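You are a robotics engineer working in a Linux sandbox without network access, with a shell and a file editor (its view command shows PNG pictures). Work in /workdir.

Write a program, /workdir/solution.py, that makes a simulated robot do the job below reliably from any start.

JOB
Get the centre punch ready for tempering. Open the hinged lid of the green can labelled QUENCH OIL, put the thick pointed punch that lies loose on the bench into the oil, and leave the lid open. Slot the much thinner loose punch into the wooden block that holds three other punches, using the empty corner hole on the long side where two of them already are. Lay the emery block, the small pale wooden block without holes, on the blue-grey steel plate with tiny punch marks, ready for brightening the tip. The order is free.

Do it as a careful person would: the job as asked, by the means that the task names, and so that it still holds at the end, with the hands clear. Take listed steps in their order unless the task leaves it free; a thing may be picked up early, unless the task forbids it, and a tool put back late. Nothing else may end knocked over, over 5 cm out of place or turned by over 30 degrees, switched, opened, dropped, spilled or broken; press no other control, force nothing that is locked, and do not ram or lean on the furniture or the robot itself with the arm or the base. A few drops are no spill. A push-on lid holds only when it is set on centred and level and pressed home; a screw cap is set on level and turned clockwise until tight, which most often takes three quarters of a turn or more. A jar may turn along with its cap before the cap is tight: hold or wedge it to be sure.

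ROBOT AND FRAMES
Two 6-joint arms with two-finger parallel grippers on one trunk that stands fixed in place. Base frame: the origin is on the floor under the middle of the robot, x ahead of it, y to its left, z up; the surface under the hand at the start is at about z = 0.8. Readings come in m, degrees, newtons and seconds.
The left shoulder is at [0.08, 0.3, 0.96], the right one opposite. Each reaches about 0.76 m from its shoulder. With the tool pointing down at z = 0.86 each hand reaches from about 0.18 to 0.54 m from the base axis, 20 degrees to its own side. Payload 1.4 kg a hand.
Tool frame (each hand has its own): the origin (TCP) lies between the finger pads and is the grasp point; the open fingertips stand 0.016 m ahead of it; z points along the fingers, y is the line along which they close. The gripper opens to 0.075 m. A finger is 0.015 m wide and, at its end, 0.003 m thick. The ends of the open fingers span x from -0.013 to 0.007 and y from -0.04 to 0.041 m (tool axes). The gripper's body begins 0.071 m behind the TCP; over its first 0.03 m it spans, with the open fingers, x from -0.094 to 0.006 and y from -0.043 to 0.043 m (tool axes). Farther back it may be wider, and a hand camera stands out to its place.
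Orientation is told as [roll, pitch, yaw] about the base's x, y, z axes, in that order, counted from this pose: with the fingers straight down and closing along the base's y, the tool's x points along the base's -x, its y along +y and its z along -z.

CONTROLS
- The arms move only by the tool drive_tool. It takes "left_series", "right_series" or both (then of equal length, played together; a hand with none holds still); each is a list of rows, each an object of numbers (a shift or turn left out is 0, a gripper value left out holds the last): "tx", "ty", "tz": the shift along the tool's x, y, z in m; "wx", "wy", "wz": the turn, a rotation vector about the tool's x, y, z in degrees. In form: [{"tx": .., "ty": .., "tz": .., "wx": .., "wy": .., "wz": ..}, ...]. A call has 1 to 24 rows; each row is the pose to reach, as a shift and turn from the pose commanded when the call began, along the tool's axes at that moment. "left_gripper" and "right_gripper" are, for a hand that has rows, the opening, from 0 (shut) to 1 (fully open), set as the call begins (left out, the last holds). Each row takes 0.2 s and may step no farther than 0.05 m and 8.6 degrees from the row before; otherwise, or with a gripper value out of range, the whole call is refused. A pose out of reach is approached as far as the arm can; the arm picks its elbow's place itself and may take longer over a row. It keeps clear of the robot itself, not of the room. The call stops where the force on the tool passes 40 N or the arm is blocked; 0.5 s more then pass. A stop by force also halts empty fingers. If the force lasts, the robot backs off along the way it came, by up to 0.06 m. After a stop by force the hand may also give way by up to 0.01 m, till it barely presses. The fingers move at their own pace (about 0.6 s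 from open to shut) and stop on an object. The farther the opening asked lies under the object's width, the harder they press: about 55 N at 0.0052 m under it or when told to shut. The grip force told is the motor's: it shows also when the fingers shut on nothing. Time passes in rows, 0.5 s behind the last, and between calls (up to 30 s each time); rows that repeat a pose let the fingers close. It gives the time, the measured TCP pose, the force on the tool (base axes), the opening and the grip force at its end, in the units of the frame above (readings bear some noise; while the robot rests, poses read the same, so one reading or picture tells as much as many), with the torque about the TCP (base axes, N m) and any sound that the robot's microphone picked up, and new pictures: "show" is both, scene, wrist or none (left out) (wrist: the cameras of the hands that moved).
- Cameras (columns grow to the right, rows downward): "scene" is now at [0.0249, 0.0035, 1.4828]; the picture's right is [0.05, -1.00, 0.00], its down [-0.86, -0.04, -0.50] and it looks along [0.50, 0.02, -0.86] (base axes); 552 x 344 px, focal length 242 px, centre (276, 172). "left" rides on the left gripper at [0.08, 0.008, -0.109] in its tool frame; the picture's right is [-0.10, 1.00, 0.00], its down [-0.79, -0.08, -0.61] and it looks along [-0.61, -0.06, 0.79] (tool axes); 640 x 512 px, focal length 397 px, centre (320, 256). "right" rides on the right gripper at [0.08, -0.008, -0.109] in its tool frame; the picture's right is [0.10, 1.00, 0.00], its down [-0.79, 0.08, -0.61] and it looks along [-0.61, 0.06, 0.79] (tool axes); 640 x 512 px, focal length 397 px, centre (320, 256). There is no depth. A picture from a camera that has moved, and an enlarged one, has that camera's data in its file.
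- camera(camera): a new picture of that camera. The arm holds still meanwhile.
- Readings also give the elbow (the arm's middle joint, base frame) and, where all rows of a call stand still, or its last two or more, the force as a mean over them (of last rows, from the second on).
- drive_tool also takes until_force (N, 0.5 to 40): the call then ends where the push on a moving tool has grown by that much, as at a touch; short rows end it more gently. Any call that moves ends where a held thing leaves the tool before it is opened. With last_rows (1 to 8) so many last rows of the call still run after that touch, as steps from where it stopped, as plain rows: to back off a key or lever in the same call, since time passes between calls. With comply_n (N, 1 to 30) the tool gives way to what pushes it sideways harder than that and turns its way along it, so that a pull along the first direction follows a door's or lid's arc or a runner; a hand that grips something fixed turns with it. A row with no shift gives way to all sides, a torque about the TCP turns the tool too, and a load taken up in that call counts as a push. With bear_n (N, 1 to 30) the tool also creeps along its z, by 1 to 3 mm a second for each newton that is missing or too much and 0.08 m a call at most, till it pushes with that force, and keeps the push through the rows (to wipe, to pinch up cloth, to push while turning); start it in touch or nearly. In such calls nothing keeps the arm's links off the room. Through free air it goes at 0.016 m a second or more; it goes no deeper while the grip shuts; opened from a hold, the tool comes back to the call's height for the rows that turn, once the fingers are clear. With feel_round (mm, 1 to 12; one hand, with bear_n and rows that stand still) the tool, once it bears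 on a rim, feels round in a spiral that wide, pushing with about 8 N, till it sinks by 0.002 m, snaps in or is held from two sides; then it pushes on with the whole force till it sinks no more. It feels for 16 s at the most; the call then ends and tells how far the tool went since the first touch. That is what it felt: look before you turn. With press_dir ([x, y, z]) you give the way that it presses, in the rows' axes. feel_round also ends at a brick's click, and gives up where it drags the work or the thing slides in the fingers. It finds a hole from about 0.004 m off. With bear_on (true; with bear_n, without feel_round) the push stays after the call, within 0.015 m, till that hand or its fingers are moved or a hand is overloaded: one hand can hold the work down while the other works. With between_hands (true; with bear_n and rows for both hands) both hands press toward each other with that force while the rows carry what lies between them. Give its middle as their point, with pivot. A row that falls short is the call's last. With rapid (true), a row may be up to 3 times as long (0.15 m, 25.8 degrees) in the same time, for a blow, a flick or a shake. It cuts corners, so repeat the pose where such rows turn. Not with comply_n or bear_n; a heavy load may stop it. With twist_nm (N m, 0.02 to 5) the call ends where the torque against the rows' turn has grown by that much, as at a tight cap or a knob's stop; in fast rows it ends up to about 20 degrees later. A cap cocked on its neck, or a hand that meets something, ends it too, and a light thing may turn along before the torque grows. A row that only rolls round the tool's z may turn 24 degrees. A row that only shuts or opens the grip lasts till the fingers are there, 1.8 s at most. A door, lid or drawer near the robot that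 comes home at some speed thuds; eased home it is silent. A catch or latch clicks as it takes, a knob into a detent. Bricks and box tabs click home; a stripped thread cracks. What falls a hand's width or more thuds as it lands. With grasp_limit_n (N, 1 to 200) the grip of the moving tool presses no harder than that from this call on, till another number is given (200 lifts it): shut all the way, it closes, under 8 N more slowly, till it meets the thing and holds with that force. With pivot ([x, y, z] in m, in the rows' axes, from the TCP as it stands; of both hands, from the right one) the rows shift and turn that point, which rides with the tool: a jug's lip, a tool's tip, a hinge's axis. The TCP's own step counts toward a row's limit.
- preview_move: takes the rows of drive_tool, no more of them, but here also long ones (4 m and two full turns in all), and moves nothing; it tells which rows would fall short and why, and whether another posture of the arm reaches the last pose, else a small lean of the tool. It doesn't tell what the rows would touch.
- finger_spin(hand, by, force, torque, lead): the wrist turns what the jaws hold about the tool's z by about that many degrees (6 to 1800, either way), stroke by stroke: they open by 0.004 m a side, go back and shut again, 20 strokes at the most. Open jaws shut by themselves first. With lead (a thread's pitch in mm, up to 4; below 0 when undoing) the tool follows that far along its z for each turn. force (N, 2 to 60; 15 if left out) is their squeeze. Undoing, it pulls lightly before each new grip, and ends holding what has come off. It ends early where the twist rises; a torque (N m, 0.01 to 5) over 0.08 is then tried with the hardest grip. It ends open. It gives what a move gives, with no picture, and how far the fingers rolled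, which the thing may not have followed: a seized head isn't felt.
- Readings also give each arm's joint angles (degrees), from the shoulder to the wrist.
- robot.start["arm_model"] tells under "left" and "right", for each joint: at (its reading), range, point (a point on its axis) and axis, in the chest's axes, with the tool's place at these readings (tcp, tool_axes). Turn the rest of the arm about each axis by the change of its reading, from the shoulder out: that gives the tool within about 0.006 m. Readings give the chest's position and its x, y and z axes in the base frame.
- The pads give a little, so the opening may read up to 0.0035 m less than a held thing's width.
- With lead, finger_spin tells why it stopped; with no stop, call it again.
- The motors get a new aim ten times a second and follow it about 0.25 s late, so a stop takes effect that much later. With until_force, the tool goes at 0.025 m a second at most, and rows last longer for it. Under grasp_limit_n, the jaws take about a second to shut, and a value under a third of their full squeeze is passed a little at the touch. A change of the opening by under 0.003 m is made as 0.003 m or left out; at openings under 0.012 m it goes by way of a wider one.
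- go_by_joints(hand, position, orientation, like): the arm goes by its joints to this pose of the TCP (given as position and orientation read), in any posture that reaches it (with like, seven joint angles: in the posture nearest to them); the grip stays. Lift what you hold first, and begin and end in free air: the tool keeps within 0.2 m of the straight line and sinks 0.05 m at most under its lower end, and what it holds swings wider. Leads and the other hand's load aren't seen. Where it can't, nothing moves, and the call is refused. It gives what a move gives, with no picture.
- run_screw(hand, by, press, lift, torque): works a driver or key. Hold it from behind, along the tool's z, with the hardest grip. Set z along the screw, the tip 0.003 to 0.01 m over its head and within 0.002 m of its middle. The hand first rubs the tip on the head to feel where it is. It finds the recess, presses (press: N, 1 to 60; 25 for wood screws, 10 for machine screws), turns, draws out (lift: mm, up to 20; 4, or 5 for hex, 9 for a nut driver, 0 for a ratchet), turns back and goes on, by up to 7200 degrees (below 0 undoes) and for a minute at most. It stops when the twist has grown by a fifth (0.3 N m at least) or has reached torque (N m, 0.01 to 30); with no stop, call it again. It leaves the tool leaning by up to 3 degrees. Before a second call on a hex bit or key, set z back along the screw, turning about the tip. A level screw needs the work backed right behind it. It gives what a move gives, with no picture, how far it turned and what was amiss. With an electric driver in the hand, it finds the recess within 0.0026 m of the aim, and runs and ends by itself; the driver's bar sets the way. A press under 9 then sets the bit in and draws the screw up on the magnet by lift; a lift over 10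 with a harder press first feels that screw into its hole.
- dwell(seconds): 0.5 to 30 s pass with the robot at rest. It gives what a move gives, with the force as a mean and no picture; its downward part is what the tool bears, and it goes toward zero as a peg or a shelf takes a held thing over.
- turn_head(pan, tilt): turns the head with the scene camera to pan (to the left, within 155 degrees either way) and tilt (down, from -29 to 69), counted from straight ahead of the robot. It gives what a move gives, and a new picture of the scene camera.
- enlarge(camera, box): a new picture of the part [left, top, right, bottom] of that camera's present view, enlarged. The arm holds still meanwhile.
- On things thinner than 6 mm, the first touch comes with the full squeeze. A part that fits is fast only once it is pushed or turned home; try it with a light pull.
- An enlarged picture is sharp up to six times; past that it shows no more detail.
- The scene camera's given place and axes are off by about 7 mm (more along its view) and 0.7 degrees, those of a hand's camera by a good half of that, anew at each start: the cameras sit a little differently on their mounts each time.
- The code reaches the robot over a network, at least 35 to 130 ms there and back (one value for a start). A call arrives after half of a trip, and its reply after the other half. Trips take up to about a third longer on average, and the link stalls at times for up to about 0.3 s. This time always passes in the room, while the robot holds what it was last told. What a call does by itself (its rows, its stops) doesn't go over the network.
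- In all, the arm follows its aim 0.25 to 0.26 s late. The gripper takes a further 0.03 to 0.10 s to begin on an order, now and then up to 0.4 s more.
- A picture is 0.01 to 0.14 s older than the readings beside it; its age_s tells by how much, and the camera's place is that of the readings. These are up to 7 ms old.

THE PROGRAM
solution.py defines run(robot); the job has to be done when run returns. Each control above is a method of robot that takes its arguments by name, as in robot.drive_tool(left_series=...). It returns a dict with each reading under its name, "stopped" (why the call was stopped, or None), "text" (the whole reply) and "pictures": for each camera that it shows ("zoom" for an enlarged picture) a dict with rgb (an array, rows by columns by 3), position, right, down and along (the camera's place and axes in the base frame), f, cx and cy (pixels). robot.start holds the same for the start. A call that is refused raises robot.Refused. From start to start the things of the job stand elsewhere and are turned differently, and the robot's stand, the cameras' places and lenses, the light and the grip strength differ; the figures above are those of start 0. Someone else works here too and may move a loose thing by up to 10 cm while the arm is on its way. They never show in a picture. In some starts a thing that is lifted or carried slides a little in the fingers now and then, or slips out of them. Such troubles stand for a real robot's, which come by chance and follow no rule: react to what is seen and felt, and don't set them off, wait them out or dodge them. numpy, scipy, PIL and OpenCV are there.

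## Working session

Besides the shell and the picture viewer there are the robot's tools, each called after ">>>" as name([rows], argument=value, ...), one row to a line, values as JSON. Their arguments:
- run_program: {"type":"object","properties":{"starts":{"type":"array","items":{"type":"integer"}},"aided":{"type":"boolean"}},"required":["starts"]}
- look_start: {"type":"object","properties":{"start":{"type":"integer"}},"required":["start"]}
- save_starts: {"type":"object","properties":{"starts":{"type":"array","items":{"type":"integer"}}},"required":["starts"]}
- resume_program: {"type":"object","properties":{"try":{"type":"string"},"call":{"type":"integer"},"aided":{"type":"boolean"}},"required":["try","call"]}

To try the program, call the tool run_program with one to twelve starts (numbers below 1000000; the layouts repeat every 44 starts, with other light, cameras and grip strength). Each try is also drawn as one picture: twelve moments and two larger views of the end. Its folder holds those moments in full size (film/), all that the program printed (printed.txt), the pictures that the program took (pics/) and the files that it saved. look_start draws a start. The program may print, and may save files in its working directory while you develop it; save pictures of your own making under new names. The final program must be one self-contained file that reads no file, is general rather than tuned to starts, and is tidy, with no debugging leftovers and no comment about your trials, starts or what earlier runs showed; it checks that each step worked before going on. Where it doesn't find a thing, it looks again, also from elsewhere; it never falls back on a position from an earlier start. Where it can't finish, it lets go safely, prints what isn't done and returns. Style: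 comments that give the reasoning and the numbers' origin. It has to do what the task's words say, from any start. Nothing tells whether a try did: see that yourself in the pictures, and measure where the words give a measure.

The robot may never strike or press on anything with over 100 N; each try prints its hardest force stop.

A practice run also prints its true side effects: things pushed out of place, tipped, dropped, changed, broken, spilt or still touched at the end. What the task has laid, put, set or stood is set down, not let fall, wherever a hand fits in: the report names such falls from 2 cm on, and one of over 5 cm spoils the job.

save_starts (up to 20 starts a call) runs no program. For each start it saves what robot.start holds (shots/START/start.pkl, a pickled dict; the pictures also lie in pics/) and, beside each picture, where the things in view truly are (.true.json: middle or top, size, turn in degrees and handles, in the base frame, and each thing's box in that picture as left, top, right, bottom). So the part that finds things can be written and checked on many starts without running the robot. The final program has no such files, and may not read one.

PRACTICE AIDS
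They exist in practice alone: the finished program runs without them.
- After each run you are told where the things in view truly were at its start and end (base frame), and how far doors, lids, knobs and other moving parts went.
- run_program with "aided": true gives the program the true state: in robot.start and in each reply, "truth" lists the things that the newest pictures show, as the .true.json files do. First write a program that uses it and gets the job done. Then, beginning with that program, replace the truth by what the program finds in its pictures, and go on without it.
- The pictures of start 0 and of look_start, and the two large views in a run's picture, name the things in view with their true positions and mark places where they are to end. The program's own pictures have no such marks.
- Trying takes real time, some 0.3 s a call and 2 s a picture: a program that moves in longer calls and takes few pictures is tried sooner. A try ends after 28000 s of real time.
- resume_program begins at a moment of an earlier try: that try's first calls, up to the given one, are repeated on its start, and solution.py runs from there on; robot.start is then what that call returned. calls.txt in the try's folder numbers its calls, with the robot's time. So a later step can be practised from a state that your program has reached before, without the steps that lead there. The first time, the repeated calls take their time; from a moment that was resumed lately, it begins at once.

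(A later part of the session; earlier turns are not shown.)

View /workdir/dev/m.png

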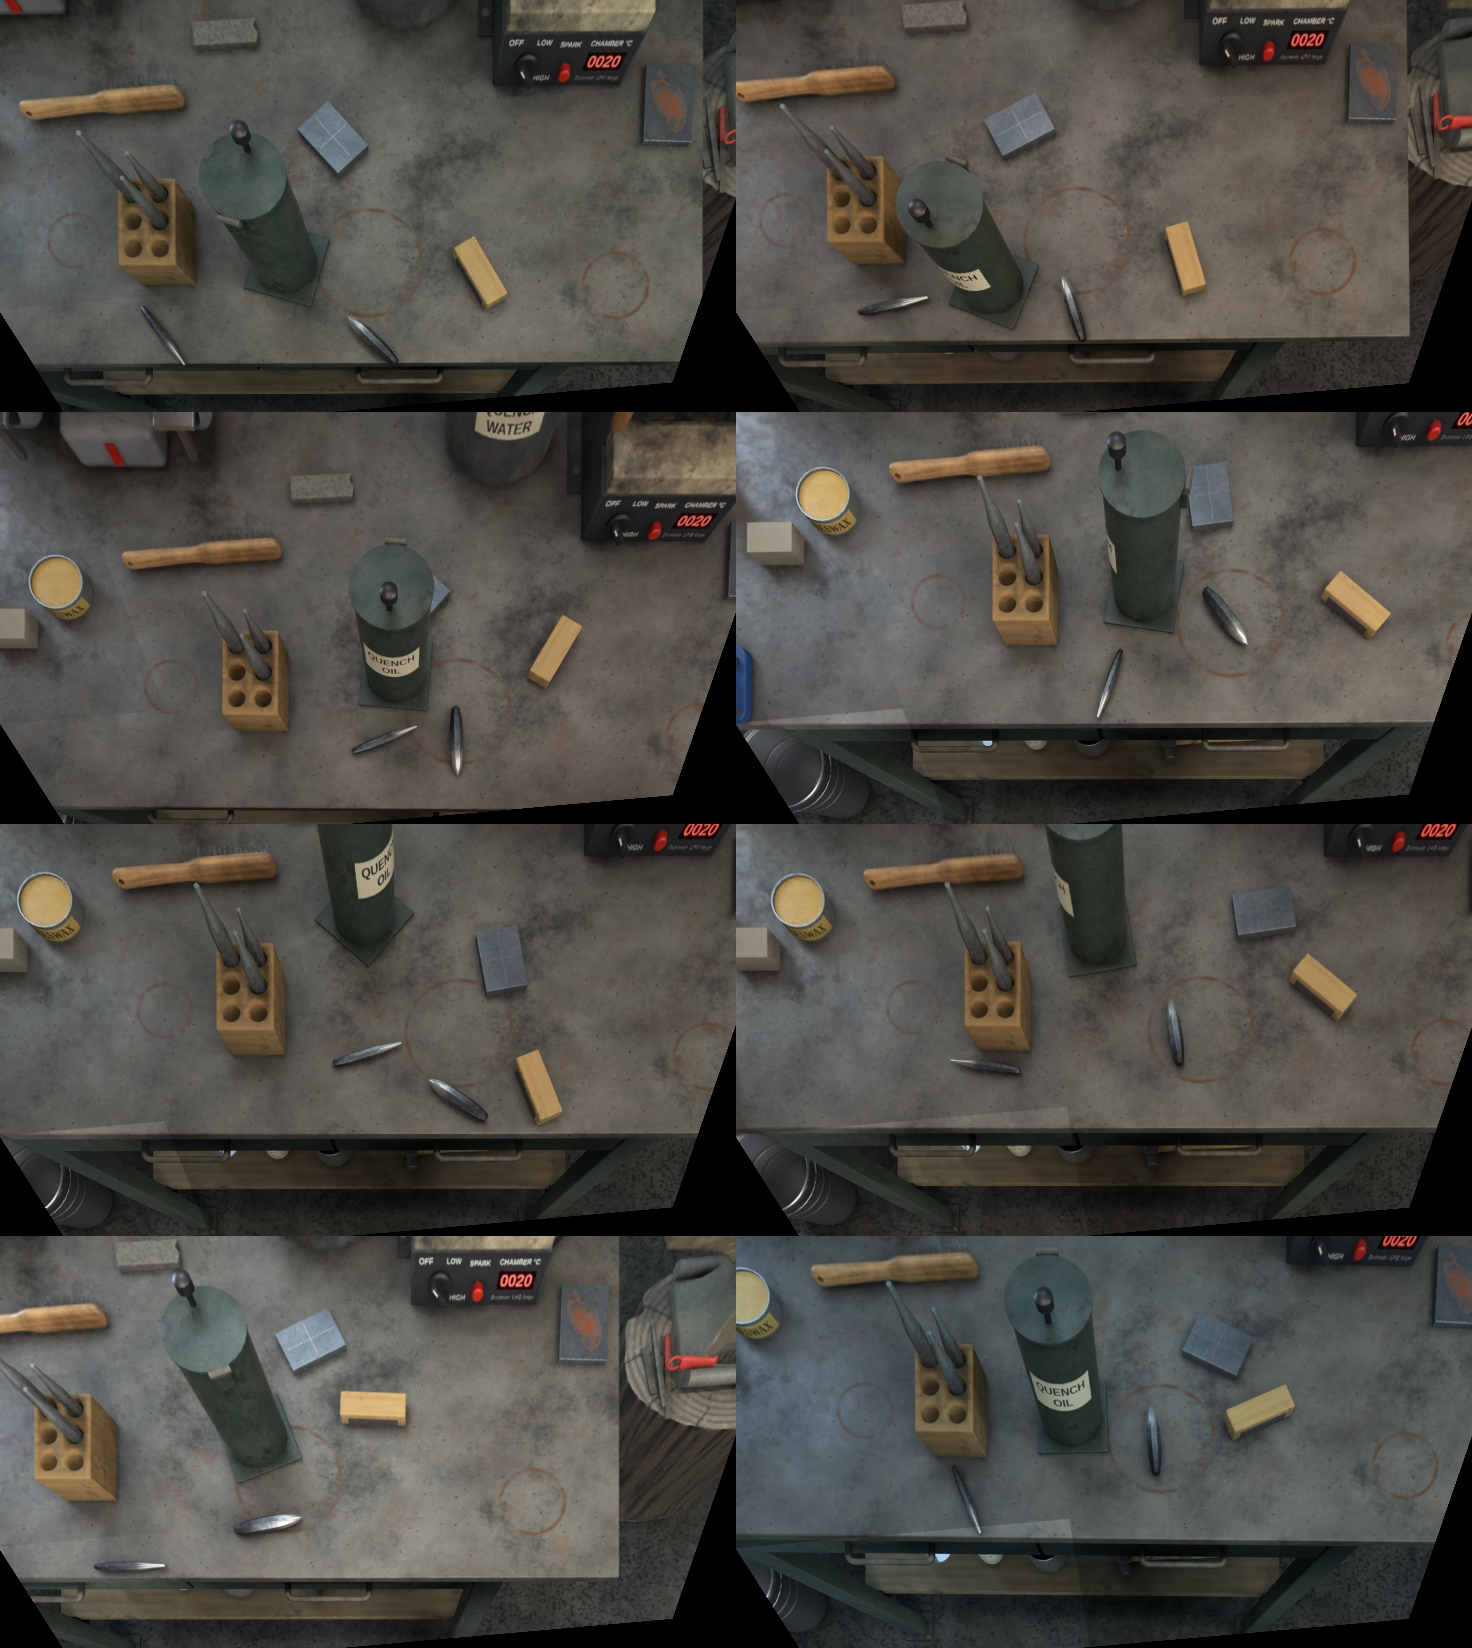

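```bash
cd /workdir/dev; wc -l parts/*.py *.py; cat build.sh; cat parts/p0_head.py parts/p1_kin.py
```

```text
   42 parts/p0_head.py
  261 parts/p1_kin.py
   62 parts/p2_route.py
  162 parts/p3_arm.py
  148 parts/p4_view.py
   82 parts/p5_calib.py
  233 parts/p7_plan.py
  108 parts/p8_shop.py
   18 common.py
   38 devlib.py
   29 exp1.py
   32 exp2.py
   30 exp3.py
   60 exp4.py
   60 kin.py
   48 m_all.py
   17 m_data.py
   26 m_lid.py
    9 m_prep.py
   15 mont.py
   13 t1.py
   13 t10.py
   17 t11.py
   21 t12.py
   14 t13.py
    9 t14.py
   14 t15.py
   23 t16.py
   51 t17.py
    5 t18.py
    7 t19.py
   70 t2.py
   33 t3.py
   17 t4.py
   45 t5.py
   19 t6.py
    4 t7.py
   12 t8.py
   14 t9.py
   24 tab.py
 1905 total
#!/bin/sh
cd /workdir/dev; cat parts/p*.py devlib.py $1 > ../solution.py; python3 -m py_compile ../solution.py && rm -rf ../__pycache__
"""Get the centre punch ready for tempering.

The head camera maps the bench and finds the things by their outlines. The
hand cameras are located on that map by the bench's texture, which calibrates
the arms. Every grasp is planned together with its set-down, against a model
of the arm and of what stands on the bench, and every step is checked by a
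fresh look before the next begins. Lengths are in metres, angles in radians.
"""
import itertools
from dataclasses import dataclass, replace

import cv2
import numpy as np
from scipy.optimize import least_squares
from scipy.spatial.transform import Rotation

DEG = np.pi / 180
UP = np.array([0.0, 0.0, 1.0])
HANDS = ("left", "right")
SIDE = {"left": 1.0, "right": -1.0}

# Sizes of the things, measured in enlarged pictures.
BENCH_Z, WORK_DEPTH = 0.8, 0.445          # behind this depth stands the tall gear
CAN_RADIUS, CAN_FOOT, CAN_FLOOR_Z, CAN_RIM_Z = 0.052, 0.12, 0.806, 0.98
LID_RADIUS, LID_Z = 0.055, 0.986
HINGE_OUT, HINGE_Z = 0.059, 0.984       # the hinge pin, from the can's axis
KNOB_OUT, KNOB_Z = 0.030, 1.010         # the knob's head, opposite the hinge
KNOB_RADIUS, KNOB_HALF_HEIGHT = 0.011, 0.006
LID_STOP = 105 * DEG                    # the lid rests here, leaning back
RACK = (0.135, 0.09, 0.06)              # the wooden block with six holes
HOLE_PITCH, HOLE_RADIUS, HOLE_FLOOR_Z = 0.042, 0.014, 0.812
RACK_TOP_Z = BENCH_Z + RACK[2]
STANDING_TOP_Z = 0.965                  # tip of the longest punch in the rack
SIZE = {"thin": (0.120, 0.014, 0.014), "thick": (0.116, 0.022, 0.022),
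        "emery": (0.110, 0.042, 0.023), "plate": (0.100, 0.070, 0.012),
        "rack": RACK}


class Trouble(Exception):
    """A step did not go as planned; the caller looks again and retries."""


# ---------------------------------------------------------------- kinematics

def turn(axis, angle):
    """Rotation matrices about a base axis (0, 1, 2), for any array of angles."""
    angle = np.asarray(angle, float)
    i, j = (axis + 1) % 3, (axis + 2) % 3
    m = np.zeros(angle.shape + (3, 3))
    m[..., axis, axis] = 1
    m[..., i, i] = m[..., j, j] = np.cos(angle)
    m[..., j, i] = np.sin(angle)
    m[..., i, j] = -np.sin(angle)
    return m


def apply(rot, vector):
    return (rot @ np.asarray(vector, float)[..., None])[..., 0]


def flip(rot):
    return np.swapaxes(rot, -1, -2)


def norm(vector):
    return np.linalg.norm(vector, axis=-1)


def unit(vector):
    return vector / norm(vector)[..., None]


def heading(yaw):
    return turn(2, yaw)[..., 0]


def wrap(angle, period=2 * np.pi):
    return (angle + period / 2) % period - period / 2


def grid(*axes):
    """Every combination of the given values, as one flat array per axis."""
    return [a.ravel() for a in np.meshgrid(*axes, indexing="ij")]


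TOOL_DOWN = np.diag([-1.0, 1.0, -1.0])

# Link lengths and joint ranges, read off robot.start["arm_model"]. Its third
# joint is a dummy and is left out. The ranges stop 8 degrees short of the
# straight elbow and 12 short of where the wrist's pitch and roll axes line up,
# since a small change of pose takes a large change of the joints there.
SHOULDER_OUT, UPPER_ARM, FOREARM, FOREARM_BEND, WRIST_LINK = 0.02, 0.264, 0.2522, 13.76 * DEG, 0.0739
WRIST_TO_TCP = np.array([0.044, 0.0, 0.1665])
Q_MIN = np.array([-148, -88, 22, -88, 12, -118]) * DEG
Q_MAX = np.array([173, 118, 175, 88, 168, 118]) * DEG


class Chain:
    """An arm's geometry; `stance` shifts and tilts its base from the nominal place."""

    def __init__(self, hand, stance=(0,) * 6):
        self.side = SIDE[hand]
        self.base = np.array([0.06, 0.3 * self.side, 0.96]) + stance[:3]
        self.tilt = Rotation.from_rotvec(stance[3:]).as_matrix()

    def links(self, q):
        """Shoulder, elbow, wrist pitch and wrist centre points; wrist and tool axes."""
        plane = self.tilt @ turn(2, -self.side * q[..., 0])
        shoulder = self.base + SHOULDER_OUT * plane[..., 0]
        elbow = shoulder + UPPER_ARM * (plane @ turn(1, q[..., 1]))[..., 2]
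        pitch = elbow + FOREARM * (plane @ turn(1, q[..., 1] + q[..., 2] - FOREARM_BEND))[..., 2]
        wrist_axes = plane @ turn(1, q[..., 1:4].sum(-1))
        centre = pitch + WRIST_LINK * wrist_axes[..., 2]
        rot = wrist_axes @ turn(0, -self.side * (q[..., 4] - np.pi / 2)) @ turn(2, -self.side * q[..., 5])
        return shoulder, elbow, pitch, centre, wrist_axes, rot

    def forward(self, q):
        *_, centre, _, rot = self.links(q)
        return centre + apply(rot, WRIST_TO_TCP), rot

    def inverse(self, pos, rot):
        """Joint angles for tool poses; out of reach the elbow comes out straight."""
        centre = (pos - apply(rot, WRIST_TO_TCP) - self.base) @ self.tilt
        azimuth = np.arctan2(centre[..., 1], centre[..., 0])
        local = turn(2, -azimuth) @ self.tilt.T @ rot
        swing = np.arcsin(np.clip(-local[..., 1, 2], -1, 1))
        pitch = np.arctan2(local[..., 0, 2], local[..., 2, 2]) % (2 * np.pi)
        roll = np.arctan2(local[..., 1, 0], local[..., 1, 1])
        out = norm(centre[..., :2]) - SHOULDER_OUT - WRIST_LINK * np.sin(pitch)
        up = centre[..., 2] - WRIST_LINK * np.cos(pitch)
        bend = np.arccos(np.clip((out**2 + up**2 - UPPER_ARM**2 - FOREARM**2) / (2 * UPPER_ARM * FOREARM), -1, 1))
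        lift = np.arctan2(out, up) - np.arctan2(FOREARM * np.sin(bend), UPPER_ARM + FOREARM * np.cos(bend))
        elbow = bend + FOREARM_BEND
        return np.stack([-self.side * azimuth, lift, elbow, pitch - lift - elbow,
                         np.pi / 2 - self.side * swing, -self.side * roll], -1)

    def moments(self, q):
        """For each joint, the lever of the weight that it holds up, in the hand's weights."""
        shoulder, elbow, pitch, centre, wrist_axes, rot = self.links(q)
        out = heading(-self.side * q[..., 0])
        wrist = ((centre + 0.04 * rot[..., 2] - pitch) * out).sum(-1)
        fore = wrist + 1.6 * ((pitch - elbow) * out).sum(-1)
        upper = fore + 2.8 * ((elbow - shoulder) * out).sum(-1)
        swing = 0.07 * self.side * (np.cross(rot[..., 2], UP) * wrist_axes[..., 0]).sum(-1)
        return np.stack([0 * wrist, upper, fore, wrist, swing, 0 * wrist], -1)


def tool_axes(yaw, pitch, lean=0.0):
    """The tool, pitched forward from pointing down, leant sideways and yawed."""
    return turn(2, yaw) @ turn(0, lean) @ turn(1, -np.asarray(pitch)) @ TOOL_DOWN


# ------------------------------------------------------ shapes and clearance

@dataclass
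class Thing:
    """A thing on the bench. Its x axis runs along its length: toward the tip
    for a punch, from the hinge to the knob for the can, and for the rack away
    from the end with the hole to be filled. `detail` is the lid's angle for
    the can and the side (1 or -1, along y) of that hole for the rack. The bench
    is told by the middle of its front edge and half the width that is in use."""
    kind: str
    x: float
    y: float
    yaw: float
    detail: float = 0.0

    @property
    def axes(self):
        return turn(2, self.yaw)

    @property
    def centre(self):
        return self.at(0, 0, BENCH_Z + (SIZE[self.kind][2] / 2 if self.kind in SIZE else 0))

    def at(self, along, across, z):
        return np.array([self.x, self.y, z]) + self.axes @ [along, across, 0]


def lid_frame(can, angle):
    """The hinge point and the lid's axes (x toward the knob, z its normal)."""
    return can.at(-HINGE_OUT, 0, HINGE_Z), can.axes @ turn(1, -np.asarray(angle))


LID_MIDDLE = np.array([HINGE_OUT, 0, LID_Z - HINGE_Z])
KNOB_MIDDLE = np.array([HINGE_OUT + KNOB_OUT, 0, KNOB_Z - HINGE_Z])


def goal_hole(rack):
    return rack.at(-HOLE_PITCH, rack.detail * HOLE_PITCH / 2, RACK_TOP_Z)


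def box(centre, axes, size):
    """The signed distance to a box, as a function of points."""
    def distance(points):
        d = abs((points - centre) @ axes) - np.asarray(size) / 2
        return norm(np.maximum(d, 0)) + np.minimum(d.max(-1), 0)
    return distance


def cylinder(centre, axis, radius, length):
    def distance(points):
        along = (points - centre) @ axis
        across = np.sqrt(np.maximum(((points - centre)**2).sum(-1) - along**2, 0)) - radius
        along = abs(along) - length / 2
        return (np.hypot(np.maximum(across, 0), np.maximum(along, 0))
                + np.minimum(np.maximum(across, along), 0))
    return distance


def post(foot, radius, top_z):
    return cylinder(np.array([foot[0], foot[1], (BENCH_Z + top_z) / 2]), UP, radius, top_z - BENCH_Z)


def lid_solid(can, angle, under=0.002, over=0.002):
    """The lid's plate; thickened on one side, it keeps fingers to the other."""
    hinge, axes = lid_frame(can, angle)
    return cylinder(hinge + axes @ (LID_MIDDLE + [0, 0, (over - under) / 2]), axes[:, 2], LID_RADIUS, over + under)


def knob_solid(can, angle):
    hinge, axes = lid_frame(can, angle)
    return cylinder(hinge + axes @ (KNOB_MIDDLE - [0, 0, 0.009]), axes[:, 2], KNOB_RADIUS, 0.03)


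def can_solids(can):
    return [post(can.centre, LID_RADIUS, CAN_RIM_Z + 0.002),
            box(can.centre, can.axes, (CAN_FOOT, CAN_FOOT, 0.012)),
            box(can.at(-HINGE_OUT, 0, HINGE_Z - 0.008), can.axes, (0.012, 0.032, 0.026))]


def standing_solids(rack):
    """The punches in the rack: two in line with the goal hole, one beside the far one."""
    across = rack.detail * HOLE_PITCH / 2
    return [post(rack.at(a, b, 0), 0.011, top) for a, b, top in
            ((0, across, 0.945), (HOLE_PITCH, across, STANDING_TOP_Z), (HOLE_PITCH, -across, STANDING_TOP_Z))]


def solids(thing):
    if thing.kind == "bench":
        # Forge, pot and grinder stand at the back; vice, tins and anvil to the sides.
        return [box(thing.at(WORK_DEPTH + 0.5, 0, 1.0), thing.axes, (1.0, 3.0, 0.6))] + [
            box(thing.at(0.3, side * (thing.detail + 0.5), BENCH_Z), thing.axes, (0.9, 1.0, 0.3)) for side in (1, -1)]
    if thing.kind == "can":
        return can_solids(thing) + [lid_solid(thing, thing.detail), knob_solid(thing, thing.detail)]
    if thing.kind == "slotted":     # the thin punch in its hole, leaning any way
        return [post(thing.centre, 0.035, HOLE_FLOOR_Z + SIZE["thin"][0])]
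    if thing.kind == "laid":        # the emery block on the plate
        return [box(thing.at(0, 0, BENCH_Z + 0.024), thing.axes, SIZE["emery"])]
    whole = [box(thing.centre, thing.axes, SIZE[thing.kind])]
    return whole + standing_solids(thing) if thing.kind == "rack" else whole


def obstacles(things, without=()):
    return [s for name, thing in things.items() if name not in without for s in solids(thing)]


# The hand in tool axes, measured in side views: a finger's outline as x, z and
# thickness there, then rail, motor, camera strut and camera as x, y, z, radius.
FINGER = np.array([
    (0.007, 0.016, 0.003), (-0.008, 0.016, 0.003), (0.007, 0, 0.005), (-0.022, 0, 0.005),
    (0.007, -0.02, 0.009), (-0.015, -0.02, 0.009), (-0.036, -0.016, 0.008), (-0.05, -0.031, 0.012),
    (0.007, -0.04, 0.015), (-0.022, -0.042, 0.016), (-0.069, -0.043, 0.016), (-0.094, -0.049, 0.02),
    (0.007, -0.062, 0.025), (-0.025, -0.062, 0.025), (-0.058, -0.062, 0.025), (-0.094, -0.066, 0.025)])
BODY = np.array([(x, y, -0.08, 0.013) for x in (-0.083, -0.057, -0.031, -0.005) for y in (-0.04, -0.013, 0.013, 0.04)]
                + [(-0.044, 0, z, 0.033) for z in (-0.11, -0.14, -0.17)] + [(-0.082, 0, -0.1, 0.018)]
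                + [(x, 0.005, -0.127, 0.009) for x in (0.01, 0.035, 0.06)] + [(0.091, 0.009, -0.124, 0.02)])
FULL_GAP, FINGERTIP_Z = 0.075, 0.016


def finger_points(gap):
    x, z, thickness = FINGER.T
    return np.concatenate([np.stack([x, side * (gap / 2 + t), z], -1)
                           for side in (1, -1) for t in (0 * thickness, thickness)])


def clearance(chain, q, gap, shapes, load=None, tips_on_bench=False):
    """The least distance of arm, hand and load (points in tool axes) from the
    shapes and the bench. `tips_on_bench` lets fingertips and load reach the bench."""
    shoulder, elbow, pitch, centre, wrist_axes, rot = chain.links(q)
    sharp = finger_points(gap)
    exempt = np.flatnonzero(sharp[:, 2] > -0.01)
    if load is not None:
        exempt = np.r_[exempt, len(sharp) + np.arange(len(load))]
        sharp = np.concatenate([sharp, load])
    on_hand = centre[..., None, :] + (np.concatenate([sharp, BODY[:, :3] * [1, chain.side, 1]]) + WRIST_TO_TCP) @ flip(rot)
    # The wrist's motor and the forearm, as balls of 0.045 m.
    on_arm = np.stack([centre - 0.055 * wrist_axes[..., 0]] + [pitch + f * (elbow - pitch) for f in (0, 0.2, 0.4, 0.6)], -2)
    points = np.concatenate([on_hand, on_arm], -2)
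    room = points[..., 2] - BENCH_Z
    if tips_on_bench:
        room[..., exempt] = 1.0
    for shape in shapes:
        room = np.minimum(room, shape(points))
    room = (room - np.r_[np.zeros(len(sharp)), BODY[:, 3], [0.045] * 5]).min(-1)
    # The hand's camera can also meet its own arm.
    camera = on_hand[..., -1, :]
    for a, b in ((shoulder, elbow), (elbow, pitch)):
        share = np.clip(((camera - a) * (b - a)).sum(-1) / ((b - a)**2).sum(-1), 0, 1)
        room = np.minimum(room, norm(camera - a - share[..., None] * (b - a)) - 0.07)
    return room
```

```bash
cd /workdir/dev; cat parts/p2_route.py parts/p3_arm.py parts/p4_view.py
```

```text
# -------------------------------------------------------------------- routes

# How far the hand moves for one radian of each joint, roughly.
JOINT_LEVER = np.array([0.5, 0.55, 0.4, 0.25, 0.18, 0.13])


def between(a, b, step=0.012):
    """Joint poses on the line from a to b, both ends included."""
    return np.linspace(a, b, int(norm((b - a) * JOINT_LEVER) / step) + 2)


def route(chain, start, goal, gap, shapes, load=None, margin=0.025):
    """Joint waypoints from start to goal that keep clear of the shapes.

    The straight line if it is free, else two random trees grown till they
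    meet and then shortened. The margin tapers toward the ends, which may
    themselves lie close to something.
    """
    ends = np.array([start, goal])
    at_ends = clearance(chain, ends, gap, shapes, load) - 0.003

    def free(a, b):
        q = between(a, b)
        need = (at_ends + 0.15 * norm((q[:, None] - ends) * JOINT_LEVER)).min(1)
        return (clearance(chain, q, gap, shapes, load) >= np.minimum(need, margin)).all()

    if free(start, goal):
        return ends
    rng = np.random.default_rng(0)
    # Detours go over things rather than round them: up at the shoulder and elbow.
    low = np.maximum(ends.min(0) - np.array([12, 35, 30, 35, 25, 25]) * DEG, Q_MIN + 8 * DEG)
    high = np.minimum(ends.max(0) + np.array([12, 5, 35, 35, 25, 25]) * DEG, Q_MAX - 8 * DEG)
    low[2] = max(low[2], 25 * DEG)
    trees = [[[start]], [[goal]]]       # each node is kept as its path from the root

    def grow(tree, target, stride):
        path = min(tree, key=lambda p: norm((p[-1] - target) * JOINT_LEVER))
        distance = norm((target - path[-1]) * JOINT_LEVER)
        node = path[-1] + (target - path[-1]) * min(1.0, stride / max(distance, 1e-9))
        if not free(path[-1], node):
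            return None
        tree.append(path + [node])
        return tree[-1]

    for attempt in range(1500):
        near, far = trees[attempt % 2], trees[1 - attempt % 2]
        branch = grow(near, rng.uniform(low, high), rng.choice([0.04, 0.12, 0.3]))
        other = branch and grow(far, branch[-1], np.inf)
        if other:
            path = branch + other[-2::-1]
            path = path[::-1] if attempt % 2 else path
            for _ in range(40):
                dense = np.concatenate([between(a, b, 0.03)[1:] for a, b in zip(path, path[1:])])
                owner = np.concatenate([[k] * (len(between(a, b, 0.03)) - 1)
                                        for k, (a, b) in enumerate(zip(path, path[1:]))])
                i, j = np.sort(rng.integers(len(dense), size=2))
                if owner[i] < owner[j] and free(dense[i], dense[j]):
                    path = path[:owner[i] + 1] + [dense[i], dense[j]] + path[owner[j] + 1:]
    raise Trouble("no free way for the arm")


# ------------------------------------------------------------------ the arms

class Arm:
    """One arm. Plans are in true joint angles; the motors read a little
    differently, and friction makes each joint stop short of its command."""

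    def __init__(self, robot, hand):
        self.robot, self.hand = robot, hand
        self.nominal = Chain(hand)      # the arm as the robot reckons it
        self.chain = Chain(hand)        # and as it truly stands
        self.offset = np.zeros(6)       # true minus read joint angles
        self.sag = np.zeros(6)          # and the part of that which grows with load
        self.mount = np.zeros(6)        # how the camera sits off its nominal place
        self.drag = np.ones(6)          # the joints' friction, as a share of its usual size
        self.lead = np.zeros(6)         # which way each joint's command pulls, -1 to 1
        self.read(robot.start)
        self.aim = self.motor.copy()    # the joint angles last commanded

    def read(self, reply):
        # The pose is read more finely than the joints, so they are taken from it.
        rot = Rotation.from_euler("xyz", reply[f"{self.hand}_orientation"], degrees=True).as_matrix()
        self.motor = self.nominal.inverse(np.array(reply[f"{self.hand}_position"]), rot @ TOOL_DOWN)
        self.gap = reply[f"{self.hand}_finger_gap"]
        self.force = np.array(reply[f"{self.hand}_force"])
        return reply

    def error(self, q):
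        return self.offset + self.sag * self.nominal.moments(q)

    @property
    def q(self):
        return self.motor + self.error(self.motor)

    @property
    def pose(self):
        return self.chain.forward(self.q)

    def solve(self, pos, rot):
        """Joint angles for tool poses, and the least angle left to a joint's limit."""
        q = self.chain.inverse(pos, rot)
        motor = q - self.error(q)
        return q, np.minimum(np.minimum(motor - Q_MIN, Q_MAX - motor).min(-1), q[..., 2] - Q_MIN[2])

    def friction(self, q):
        """How far each joint trails its command in slow motion, as measured."""
        return self.drag * (np.array([0.26, 0.22, 0.15, 0.22, 0.27, 0.33])
                            + np.array([0, 0.4, 0.45, 0, 0, 0]) * abs(self.nominal.moments(q))) * DEG

    def strides(self, path):
        """The steps' lengths. A row may turn 8.6 degrees for its 0.05 m, so a radian counts as 0.33 m."""
        pos, rot = self.nominal.forward(path)
        return np.maximum(norm(np.diff(pos, axis=0)), 0.33 * Rotation.from_matrix(flip(rot[:-1]) @ rot[1:]).magnitude())

    def send(self, aims, **options):
        """Command these motor angles row by row; why it stopped, or None."""
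        # Steps are split to stay under the 0.05 m and 8.6 degrees that a row may take.
        ends = np.concatenate([[self.aim], aims])
        splits = (self.strides(ends) / 0.045).astype(int) + 1
        aims = np.concatenate([np.linspace(a, b, n + 1)[1:] for a, b, n in zip(ends, ends[1:], splits)])
        for first in range(0, len(aims), 24):
            batch = aims[first:first + 24]
            origin, axes = self.nominal.forward(self.aim)
            pos, rot = self.nominal.forward(batch)
            rows = np.hstack([(pos - origin) @ axes, Rotation.from_matrix(axes.T @ rot).as_rotvec(degrees=True)])
            series = [dict(zip(("tx", "ty", "tz", "wx", "wy", "wz"), row)) for row in rows.tolist()]
            reply = self.read(self.robot.drive_tool(**{f"{self.hand}_series": series}, **options))
            self.aim = batch[-1]
            LOG.append(('send',self.hand,batch.copy(),self.motor.copy(),self.force,self.gap,reply["stopped"],reply["time"],reply["text"]))  #DEV
            if reply["stopped"] or "out of reach" in reply["text"]:
                self.aim, self.lead = self.motor.copy(), np.zeros(6)
                return reply["stopped"] or "out of reach"
        return None

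    def follow(self, path, speed=0.2, opening=None, **options):
        """Move along joint waypoints, easing in and out; why it stopped, or None."""
        path = np.concatenate([[self.motor], path - self.error(path)])
        path = np.concatenate([between(a, b, 0.004) for a, b in zip(path, path[1:])])
        length = np.r_[0, np.cumsum(self.strides(path) + 1e-9)]
        marks = [0.0]
        while marks[-1] < length[-1]:
            left = length[-1] - marks[-1]
            marks.append(marks[-1] + min(speed * 0.2, 0.004 + marks[-1], 0.0015 + 0.45 * left))
        rows = np.stack([np.interp(marks, length, column) for column in path.T], 1)
        # Lead each joint by its friction, in the direction it is going.
        aims = []
        for before, row in zip(rows, rows[1:]):
            self.lead = np.clip(self.lead + np.clip((row - before) / (0.1 * DEG), -1, 1), -1, 1)
            aims.append(row + self.lead * self.friction(row))
        if opening is not None:
            options[f"{self.hand}_gripper"] = opening / FULL_GAP
        stop = self.send(np.array(aims), **options)
        LOG.append(('follow',self.hand,rows[-1].copy(),self.motor.copy(),self.lead.copy(),self.aim.copy(),speed,stop))  #DEV
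        return stop

    def learn_drag(self):
        """After a move through free air, what the joints trail by is their friction."""
        seen = self.drag * self.lead * (self.aim - self.motor) / self.friction(self.motor)
        self.drag = np.clip(self.drag + 0.2 * (abs(self.lead) == 1) * (seen - self.drag), 0.4, 2.2)

    def settle(self, q):
        """Take out what is left of a miss; a joint that turns back must first undo its lead."""
        for _ in range(3):
            miss = q - self.q
            LOG.append(('settle',self.hand,_,miss.copy(),self.chain.forward(q)[0]-self.pose[0]))  #DEV
            if norm(self.chain.forward(q)[0] - self.pose[0]) < 0.0015:
                return
            worth = abs(miss) * JOINT_LEVER > 0.0005
            lead = np.where(worth, np.sign(miss), self.lead)
            step = worth * miss + (lead - self.lead) * self.friction(self.motor)
            self.lead = lead
            self.send(self.aim + np.array([0.4, 0.7, 0.9, 1, 1])[:, None] * np.clip(step, -3 * DEG, 3 * DEG))

    def line(self, pos, rot):
        """Joint waypoints that take the tool straight to a pose."""
        start, axes = self.pose
        share = np.linspace(0, 1, int(norm(pos - start) / 0.01) + 2)[1:, None]
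        swing = Rotation.from_matrix(axes.T @ rot).as_rotvec()
        q, slack = self.solve(start + share * (pos - start), axes @ Rotation.from_rotvec(share * swing).as_matrix())
        if slack.min() < -1.5 * DEG:
            raise Trouble(f"out of the {self.hand} arm's reach")
        return q

    def resync(self):
        """After a stop the commanded pose is not known; set it outright."""
        pos, rot = self.nominal.forward(self.motor)
        like = np.insert(self.motor / DEG, 2, 0.0)
        try:
            reply = self.robot.go_by_joints(
                hand=self.hand, position=pos.tolist(), like=like.tolist(),
                orientation=Rotation.from_matrix(rot @ TOOL_DOWN).as_euler("xyz", degrees=True).tolist())
        except self.robot.Refused:
            return
        self.aim, self.lead = self.motor.copy(), np.zeros(6)
        self.read(reply)

    def grip(self, opening, force=200):
        """Set the fingers with the arm standing still."""
        self.send(np.array([self.aim]), grasp_limit_n=force, **{f"{self.hand}_gripper": opening / FULL_GAP})

    def look(self):
        """The hand camera's view, placed by the calibration, the hand masked out."""
        view = View.of(self.robot.camera(camera=self.hand)["pictures"][self.hand])
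        # The camera's given pose is the newest reading of the arm.
        at, axes = camera_mount(self.chain.side)
        rot = view.axes @ axes.T
        self.motor = self.nominal.inverse(view.position - rot @ at, rot)
        position, axes = camera_pose(self.chain, self.q, self.mount)
        return hide_fingers(replace(view, position=position, axes=axes), *self.pose, self.gap)


def camera_mount(side):
    """Place and axes of a hand's camera in tool axes, as robot.start gives them."""
    return (np.array([0.08, 0.0078 * side, -0.109]),
            turn(2, -174.41 * DEG * side) @ turn(1, 37.74 * DEG) @ turn(2, -90 * DEG))


def camera_pose(chain, q, mount):
    at, axes = camera_mount(chain.side)
    pos, rot = chain.forward(q)
    return pos + apply(rot, at + mount[:3]), rot @ axes @ Rotation.from_rotvec(mount[3:]).as_matrix()


# --------------------------------------------------------------------- views

@dataclass
class View:
    """A picture with its camera: `axes` has the columns right, down and along."""
    rgb: np.ndarray
    valid: np.ndarray
    position: np.ndarray
    axes: np.ndarray
    f: float
    centre: np.ndarray

    @classmethod
    def of(cls, picture):
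        axes = np.stack([picture["right"], picture["down"], picture["along"]], 1)
        rgb = np.asarray(picture["rgb"])
        # The given centre counts from the picture's corner, half a pixel before pixel 0.
        return cls(rgb, np.ones(rgb.shape[:2], bool), np.array(picture["position"], float),
                   Rotation.from_matrix(axes).as_matrix(), picture["f"],
                   np.array([picture["cx"], picture["cy"]]) - 0.5)

    def project(self, points):
        local = (points - self.position) @ self.axes
        return self.centre + self.f * local[..., :2] / np.maximum(local[..., 2:], 1e-3)

    def rays(self, pixels):
        flat = (np.asarray(pixels) - self.centre) / self.f
        return np.concatenate([flat, np.ones_like(flat[..., :1])], -1) @ self.axes.T

    def on_level(self, pixels, z):
        rays = self.rays(pixels)
        return self.position + rays * ((z - self.position[2]) / rays[..., 2:])

    def nudged(self, change):
        """The camera shifted and turned a little, in its own axes."""
        return replace(self, position=self.position + self.axes @ change[:3],
                       axes=self.axes @ Rotation.from_rotvec(change[3:6]).as_matrix())


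def stitch(tiles):
    """Enlargements from one camera pose, as one large view."""
    views = [View.of(tile) for tile in tiles]
    first = views[0]
    size = np.array(first.rgb.shape[1::-1])
    low = np.min([-v.centre * first.f / v.f for v in views], 0)
    width, height = np.max([(size - v.centre) * first.f / v.f - low for v in views], 0).astype(int)
    rgb, valid = np.zeros((height, width, 3), np.uint8), np.zeros((height, width), bool)
    for v in views:
        scale = first.f / v.f
        shift = np.c_[scale * np.eye(2), -v.centre * scale - low]
        inside = cv2.warpAffine(np.full(v.valid.shape, 255, np.uint8), shift, (width, height)) == 255
        rgb[inside] = cv2.warpAffine(v.rgb, shift, (width, height), flags=cv2.INTER_CUBIC,
                                     borderMode=cv2.BORDER_REPLICATE)[inside]
        valid |= inside
    return View(rgb, valid, first.position, first.axes, first.f, -low)


def sample(image, pixels):
    """The image at these pixels, interpolated; zero outside."""
    flat = np.clip(pixels, -10, 30000).astype(np.float32).reshape(-1, 2)
    padded = np.pad(flat, ((0, -len(flat) % 1024), (0, 0))).reshape(-1, 1024, 2)
    values = cv2.remap(image, padded, None, cv2.INTER_LINEAR).reshape((-1,) + image.shape[2:])
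    return values[:len(flat)].reshape(pixels.shape[:-1] + image.shape[2:])


def blur(image, sigma):
    return cv2.GaussianBlur(image, (0, 0), sigma)


# The part of the bench that the arms can reach, as x and y ranges.
WORKSPACE = np.array([(0.2, 0.9), (-0.55, 0.7)])


class Plan:
    """A view redrawn as seen from straight above, true to scale at the level z.
    Rows run along the base's x, columns along its y."""

    def __init__(self, view, z, cell, area=WORKSPACE):
        self.cell, self.origin = cell, np.array(area)[:, 0]
        xs, ys = (np.arange(low, high, cell) for low, high in area)
        self.points = np.stack(np.broadcast_arrays(xs[:, None], ys[None, :], z), -1)
        self.pixels = view.project(self.points)
        # Smooth first where several pixels fall into one cell.
        shrink = view.f * cell / max(norm(self.points.mean((0, 1)) - view.position), 0.1)
        rgb = view.rgb.astype(np.float32)
        self.rgb = sample(blur(rgb, 0.35 * shrink) if shrink > 1.5 else rgb, self.pixels)
        self.valid = sample(view.valid.astype(np.float32), self.pixels) > 0.99

    def texture(self):
        """The specks and blotches alone, free of lighting."""
        grey, weight = np.log(self.rgb.mean(-1) + 10), self.valid.astype(np.float32)
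        fine, coarse = (blur(grey * weight, s) / (blur(weight, s) + 1e-6) for s in (1, 6))
        return np.clip(fine - coarse, -0.15, 0.15) * weight


def hide_fingers(view, pos, rot, gap):
    """Mark the hand itself, at the given tool pose, as not to be looked at."""
    mask = np.ones(view.valid.shape, np.uint8)
    rail = BODY[:16, :3] + [0.013, 0, 0.013]
    for part in np.split(finger_points(gap), 2) + [rail * [1, 2.5, 1]]:
        outline = cv2.convexHull(view.project(pos + part @ rot.T).astype(np.int32))
        cv2.fillConvexPoly(mask, outline, 0)
        cv2.polylines(mask, [outline], True, 0, 31)
    return replace(view, valid=view.valid & (mask > 0))


def bench_matches(view, chart, searches):
    """Pixels of a hand's picture and the spots on the chart that they show.

    Patches of bench are compared from above. Each search is a range and a
    patch radius in cells, and begins from the camera pose that the last found.
    """
    change, reference = np.zeros(6), chart.texture()
    area = np.stack([chart.origin, chart.origin + (np.array(reference.shape) - 0.5) * chart.cell], 1)
    for reach, radius in searches:
        moved = view.nudged(change)
        plan = Plan(moved, BENCH_Z, chart.cell, area)
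        # Far away the view is too flat to match.
        plan.valid &= norm(plan.points - moved.position) < min(0.55, 3.3 * (moved.position[2] - BENCH_Z))
        texture = plan.texture()
        whole = cv2.erode((plan.valid & chart.valid).astype(np.uint8), np.ones((2 * radius + 1,) * 2, np.uint8))
        border = reach + radius
        spots = np.argwhere(whole[border:-border:radius, border:-border:radius]) * radius + border
        pixels, points = [], []
        for i, j in spots[::len(spots) // 300 + 1]:
            score = cv2.matchTemplate(reference[i - border:i + border + 1, j - border:j + border + 1],
                                      texture[i - radius:i + radius + 1, j - radius:j + radius + 1],
                                      cv2.TM_CCOEFF_NORMED)
            _, best, _, (b, a) = cv2.minMaxLoc(score)
            if best > 0.45 and 0 < min(a, b) and max(a, b) < 2 * reach:
                fine = [(low - high) / (2 * (low + high - 2 * best) - 1e-9) for low, high in
                        ((score[a - 1, b], score[a + 1, b]), (score[a, b - 1], score[a, b + 1]))]
                pixels.append(plan.pixels[i, j])
                points.append(plan.points[i, j] + chart.cell * np.array([a + fine[0] - reach, b + fine[1] - reach, 0]))
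        if len(points) < 12:
            return None
        pixels, points = np.array(pixels), np.array(points)
        _, agree = cv2.findHomography(pixels, points[:, :2] * 1000, cv2.RANSAC, 1.5)
        if agree is None or agree.sum() < 12:
            return None
        pixels, points = pixels[agree.ravel() > 0], points[agree.ravel() > 0]
        change = least_squares(lambda c: np.r_[(view.nudged(c).project(points) - pixels).ravel(),
                                               c[:3] / 0.01, c[3:] / 0.1], change, loss="soft_l1").x
    miss = norm(view.nudged(change).project(points) - pixels)
    good = miss < 2.0
    return (pixels[good], points[good], change) if good.sum() >= 12 and np.median(miss) < 1.0 else None
```

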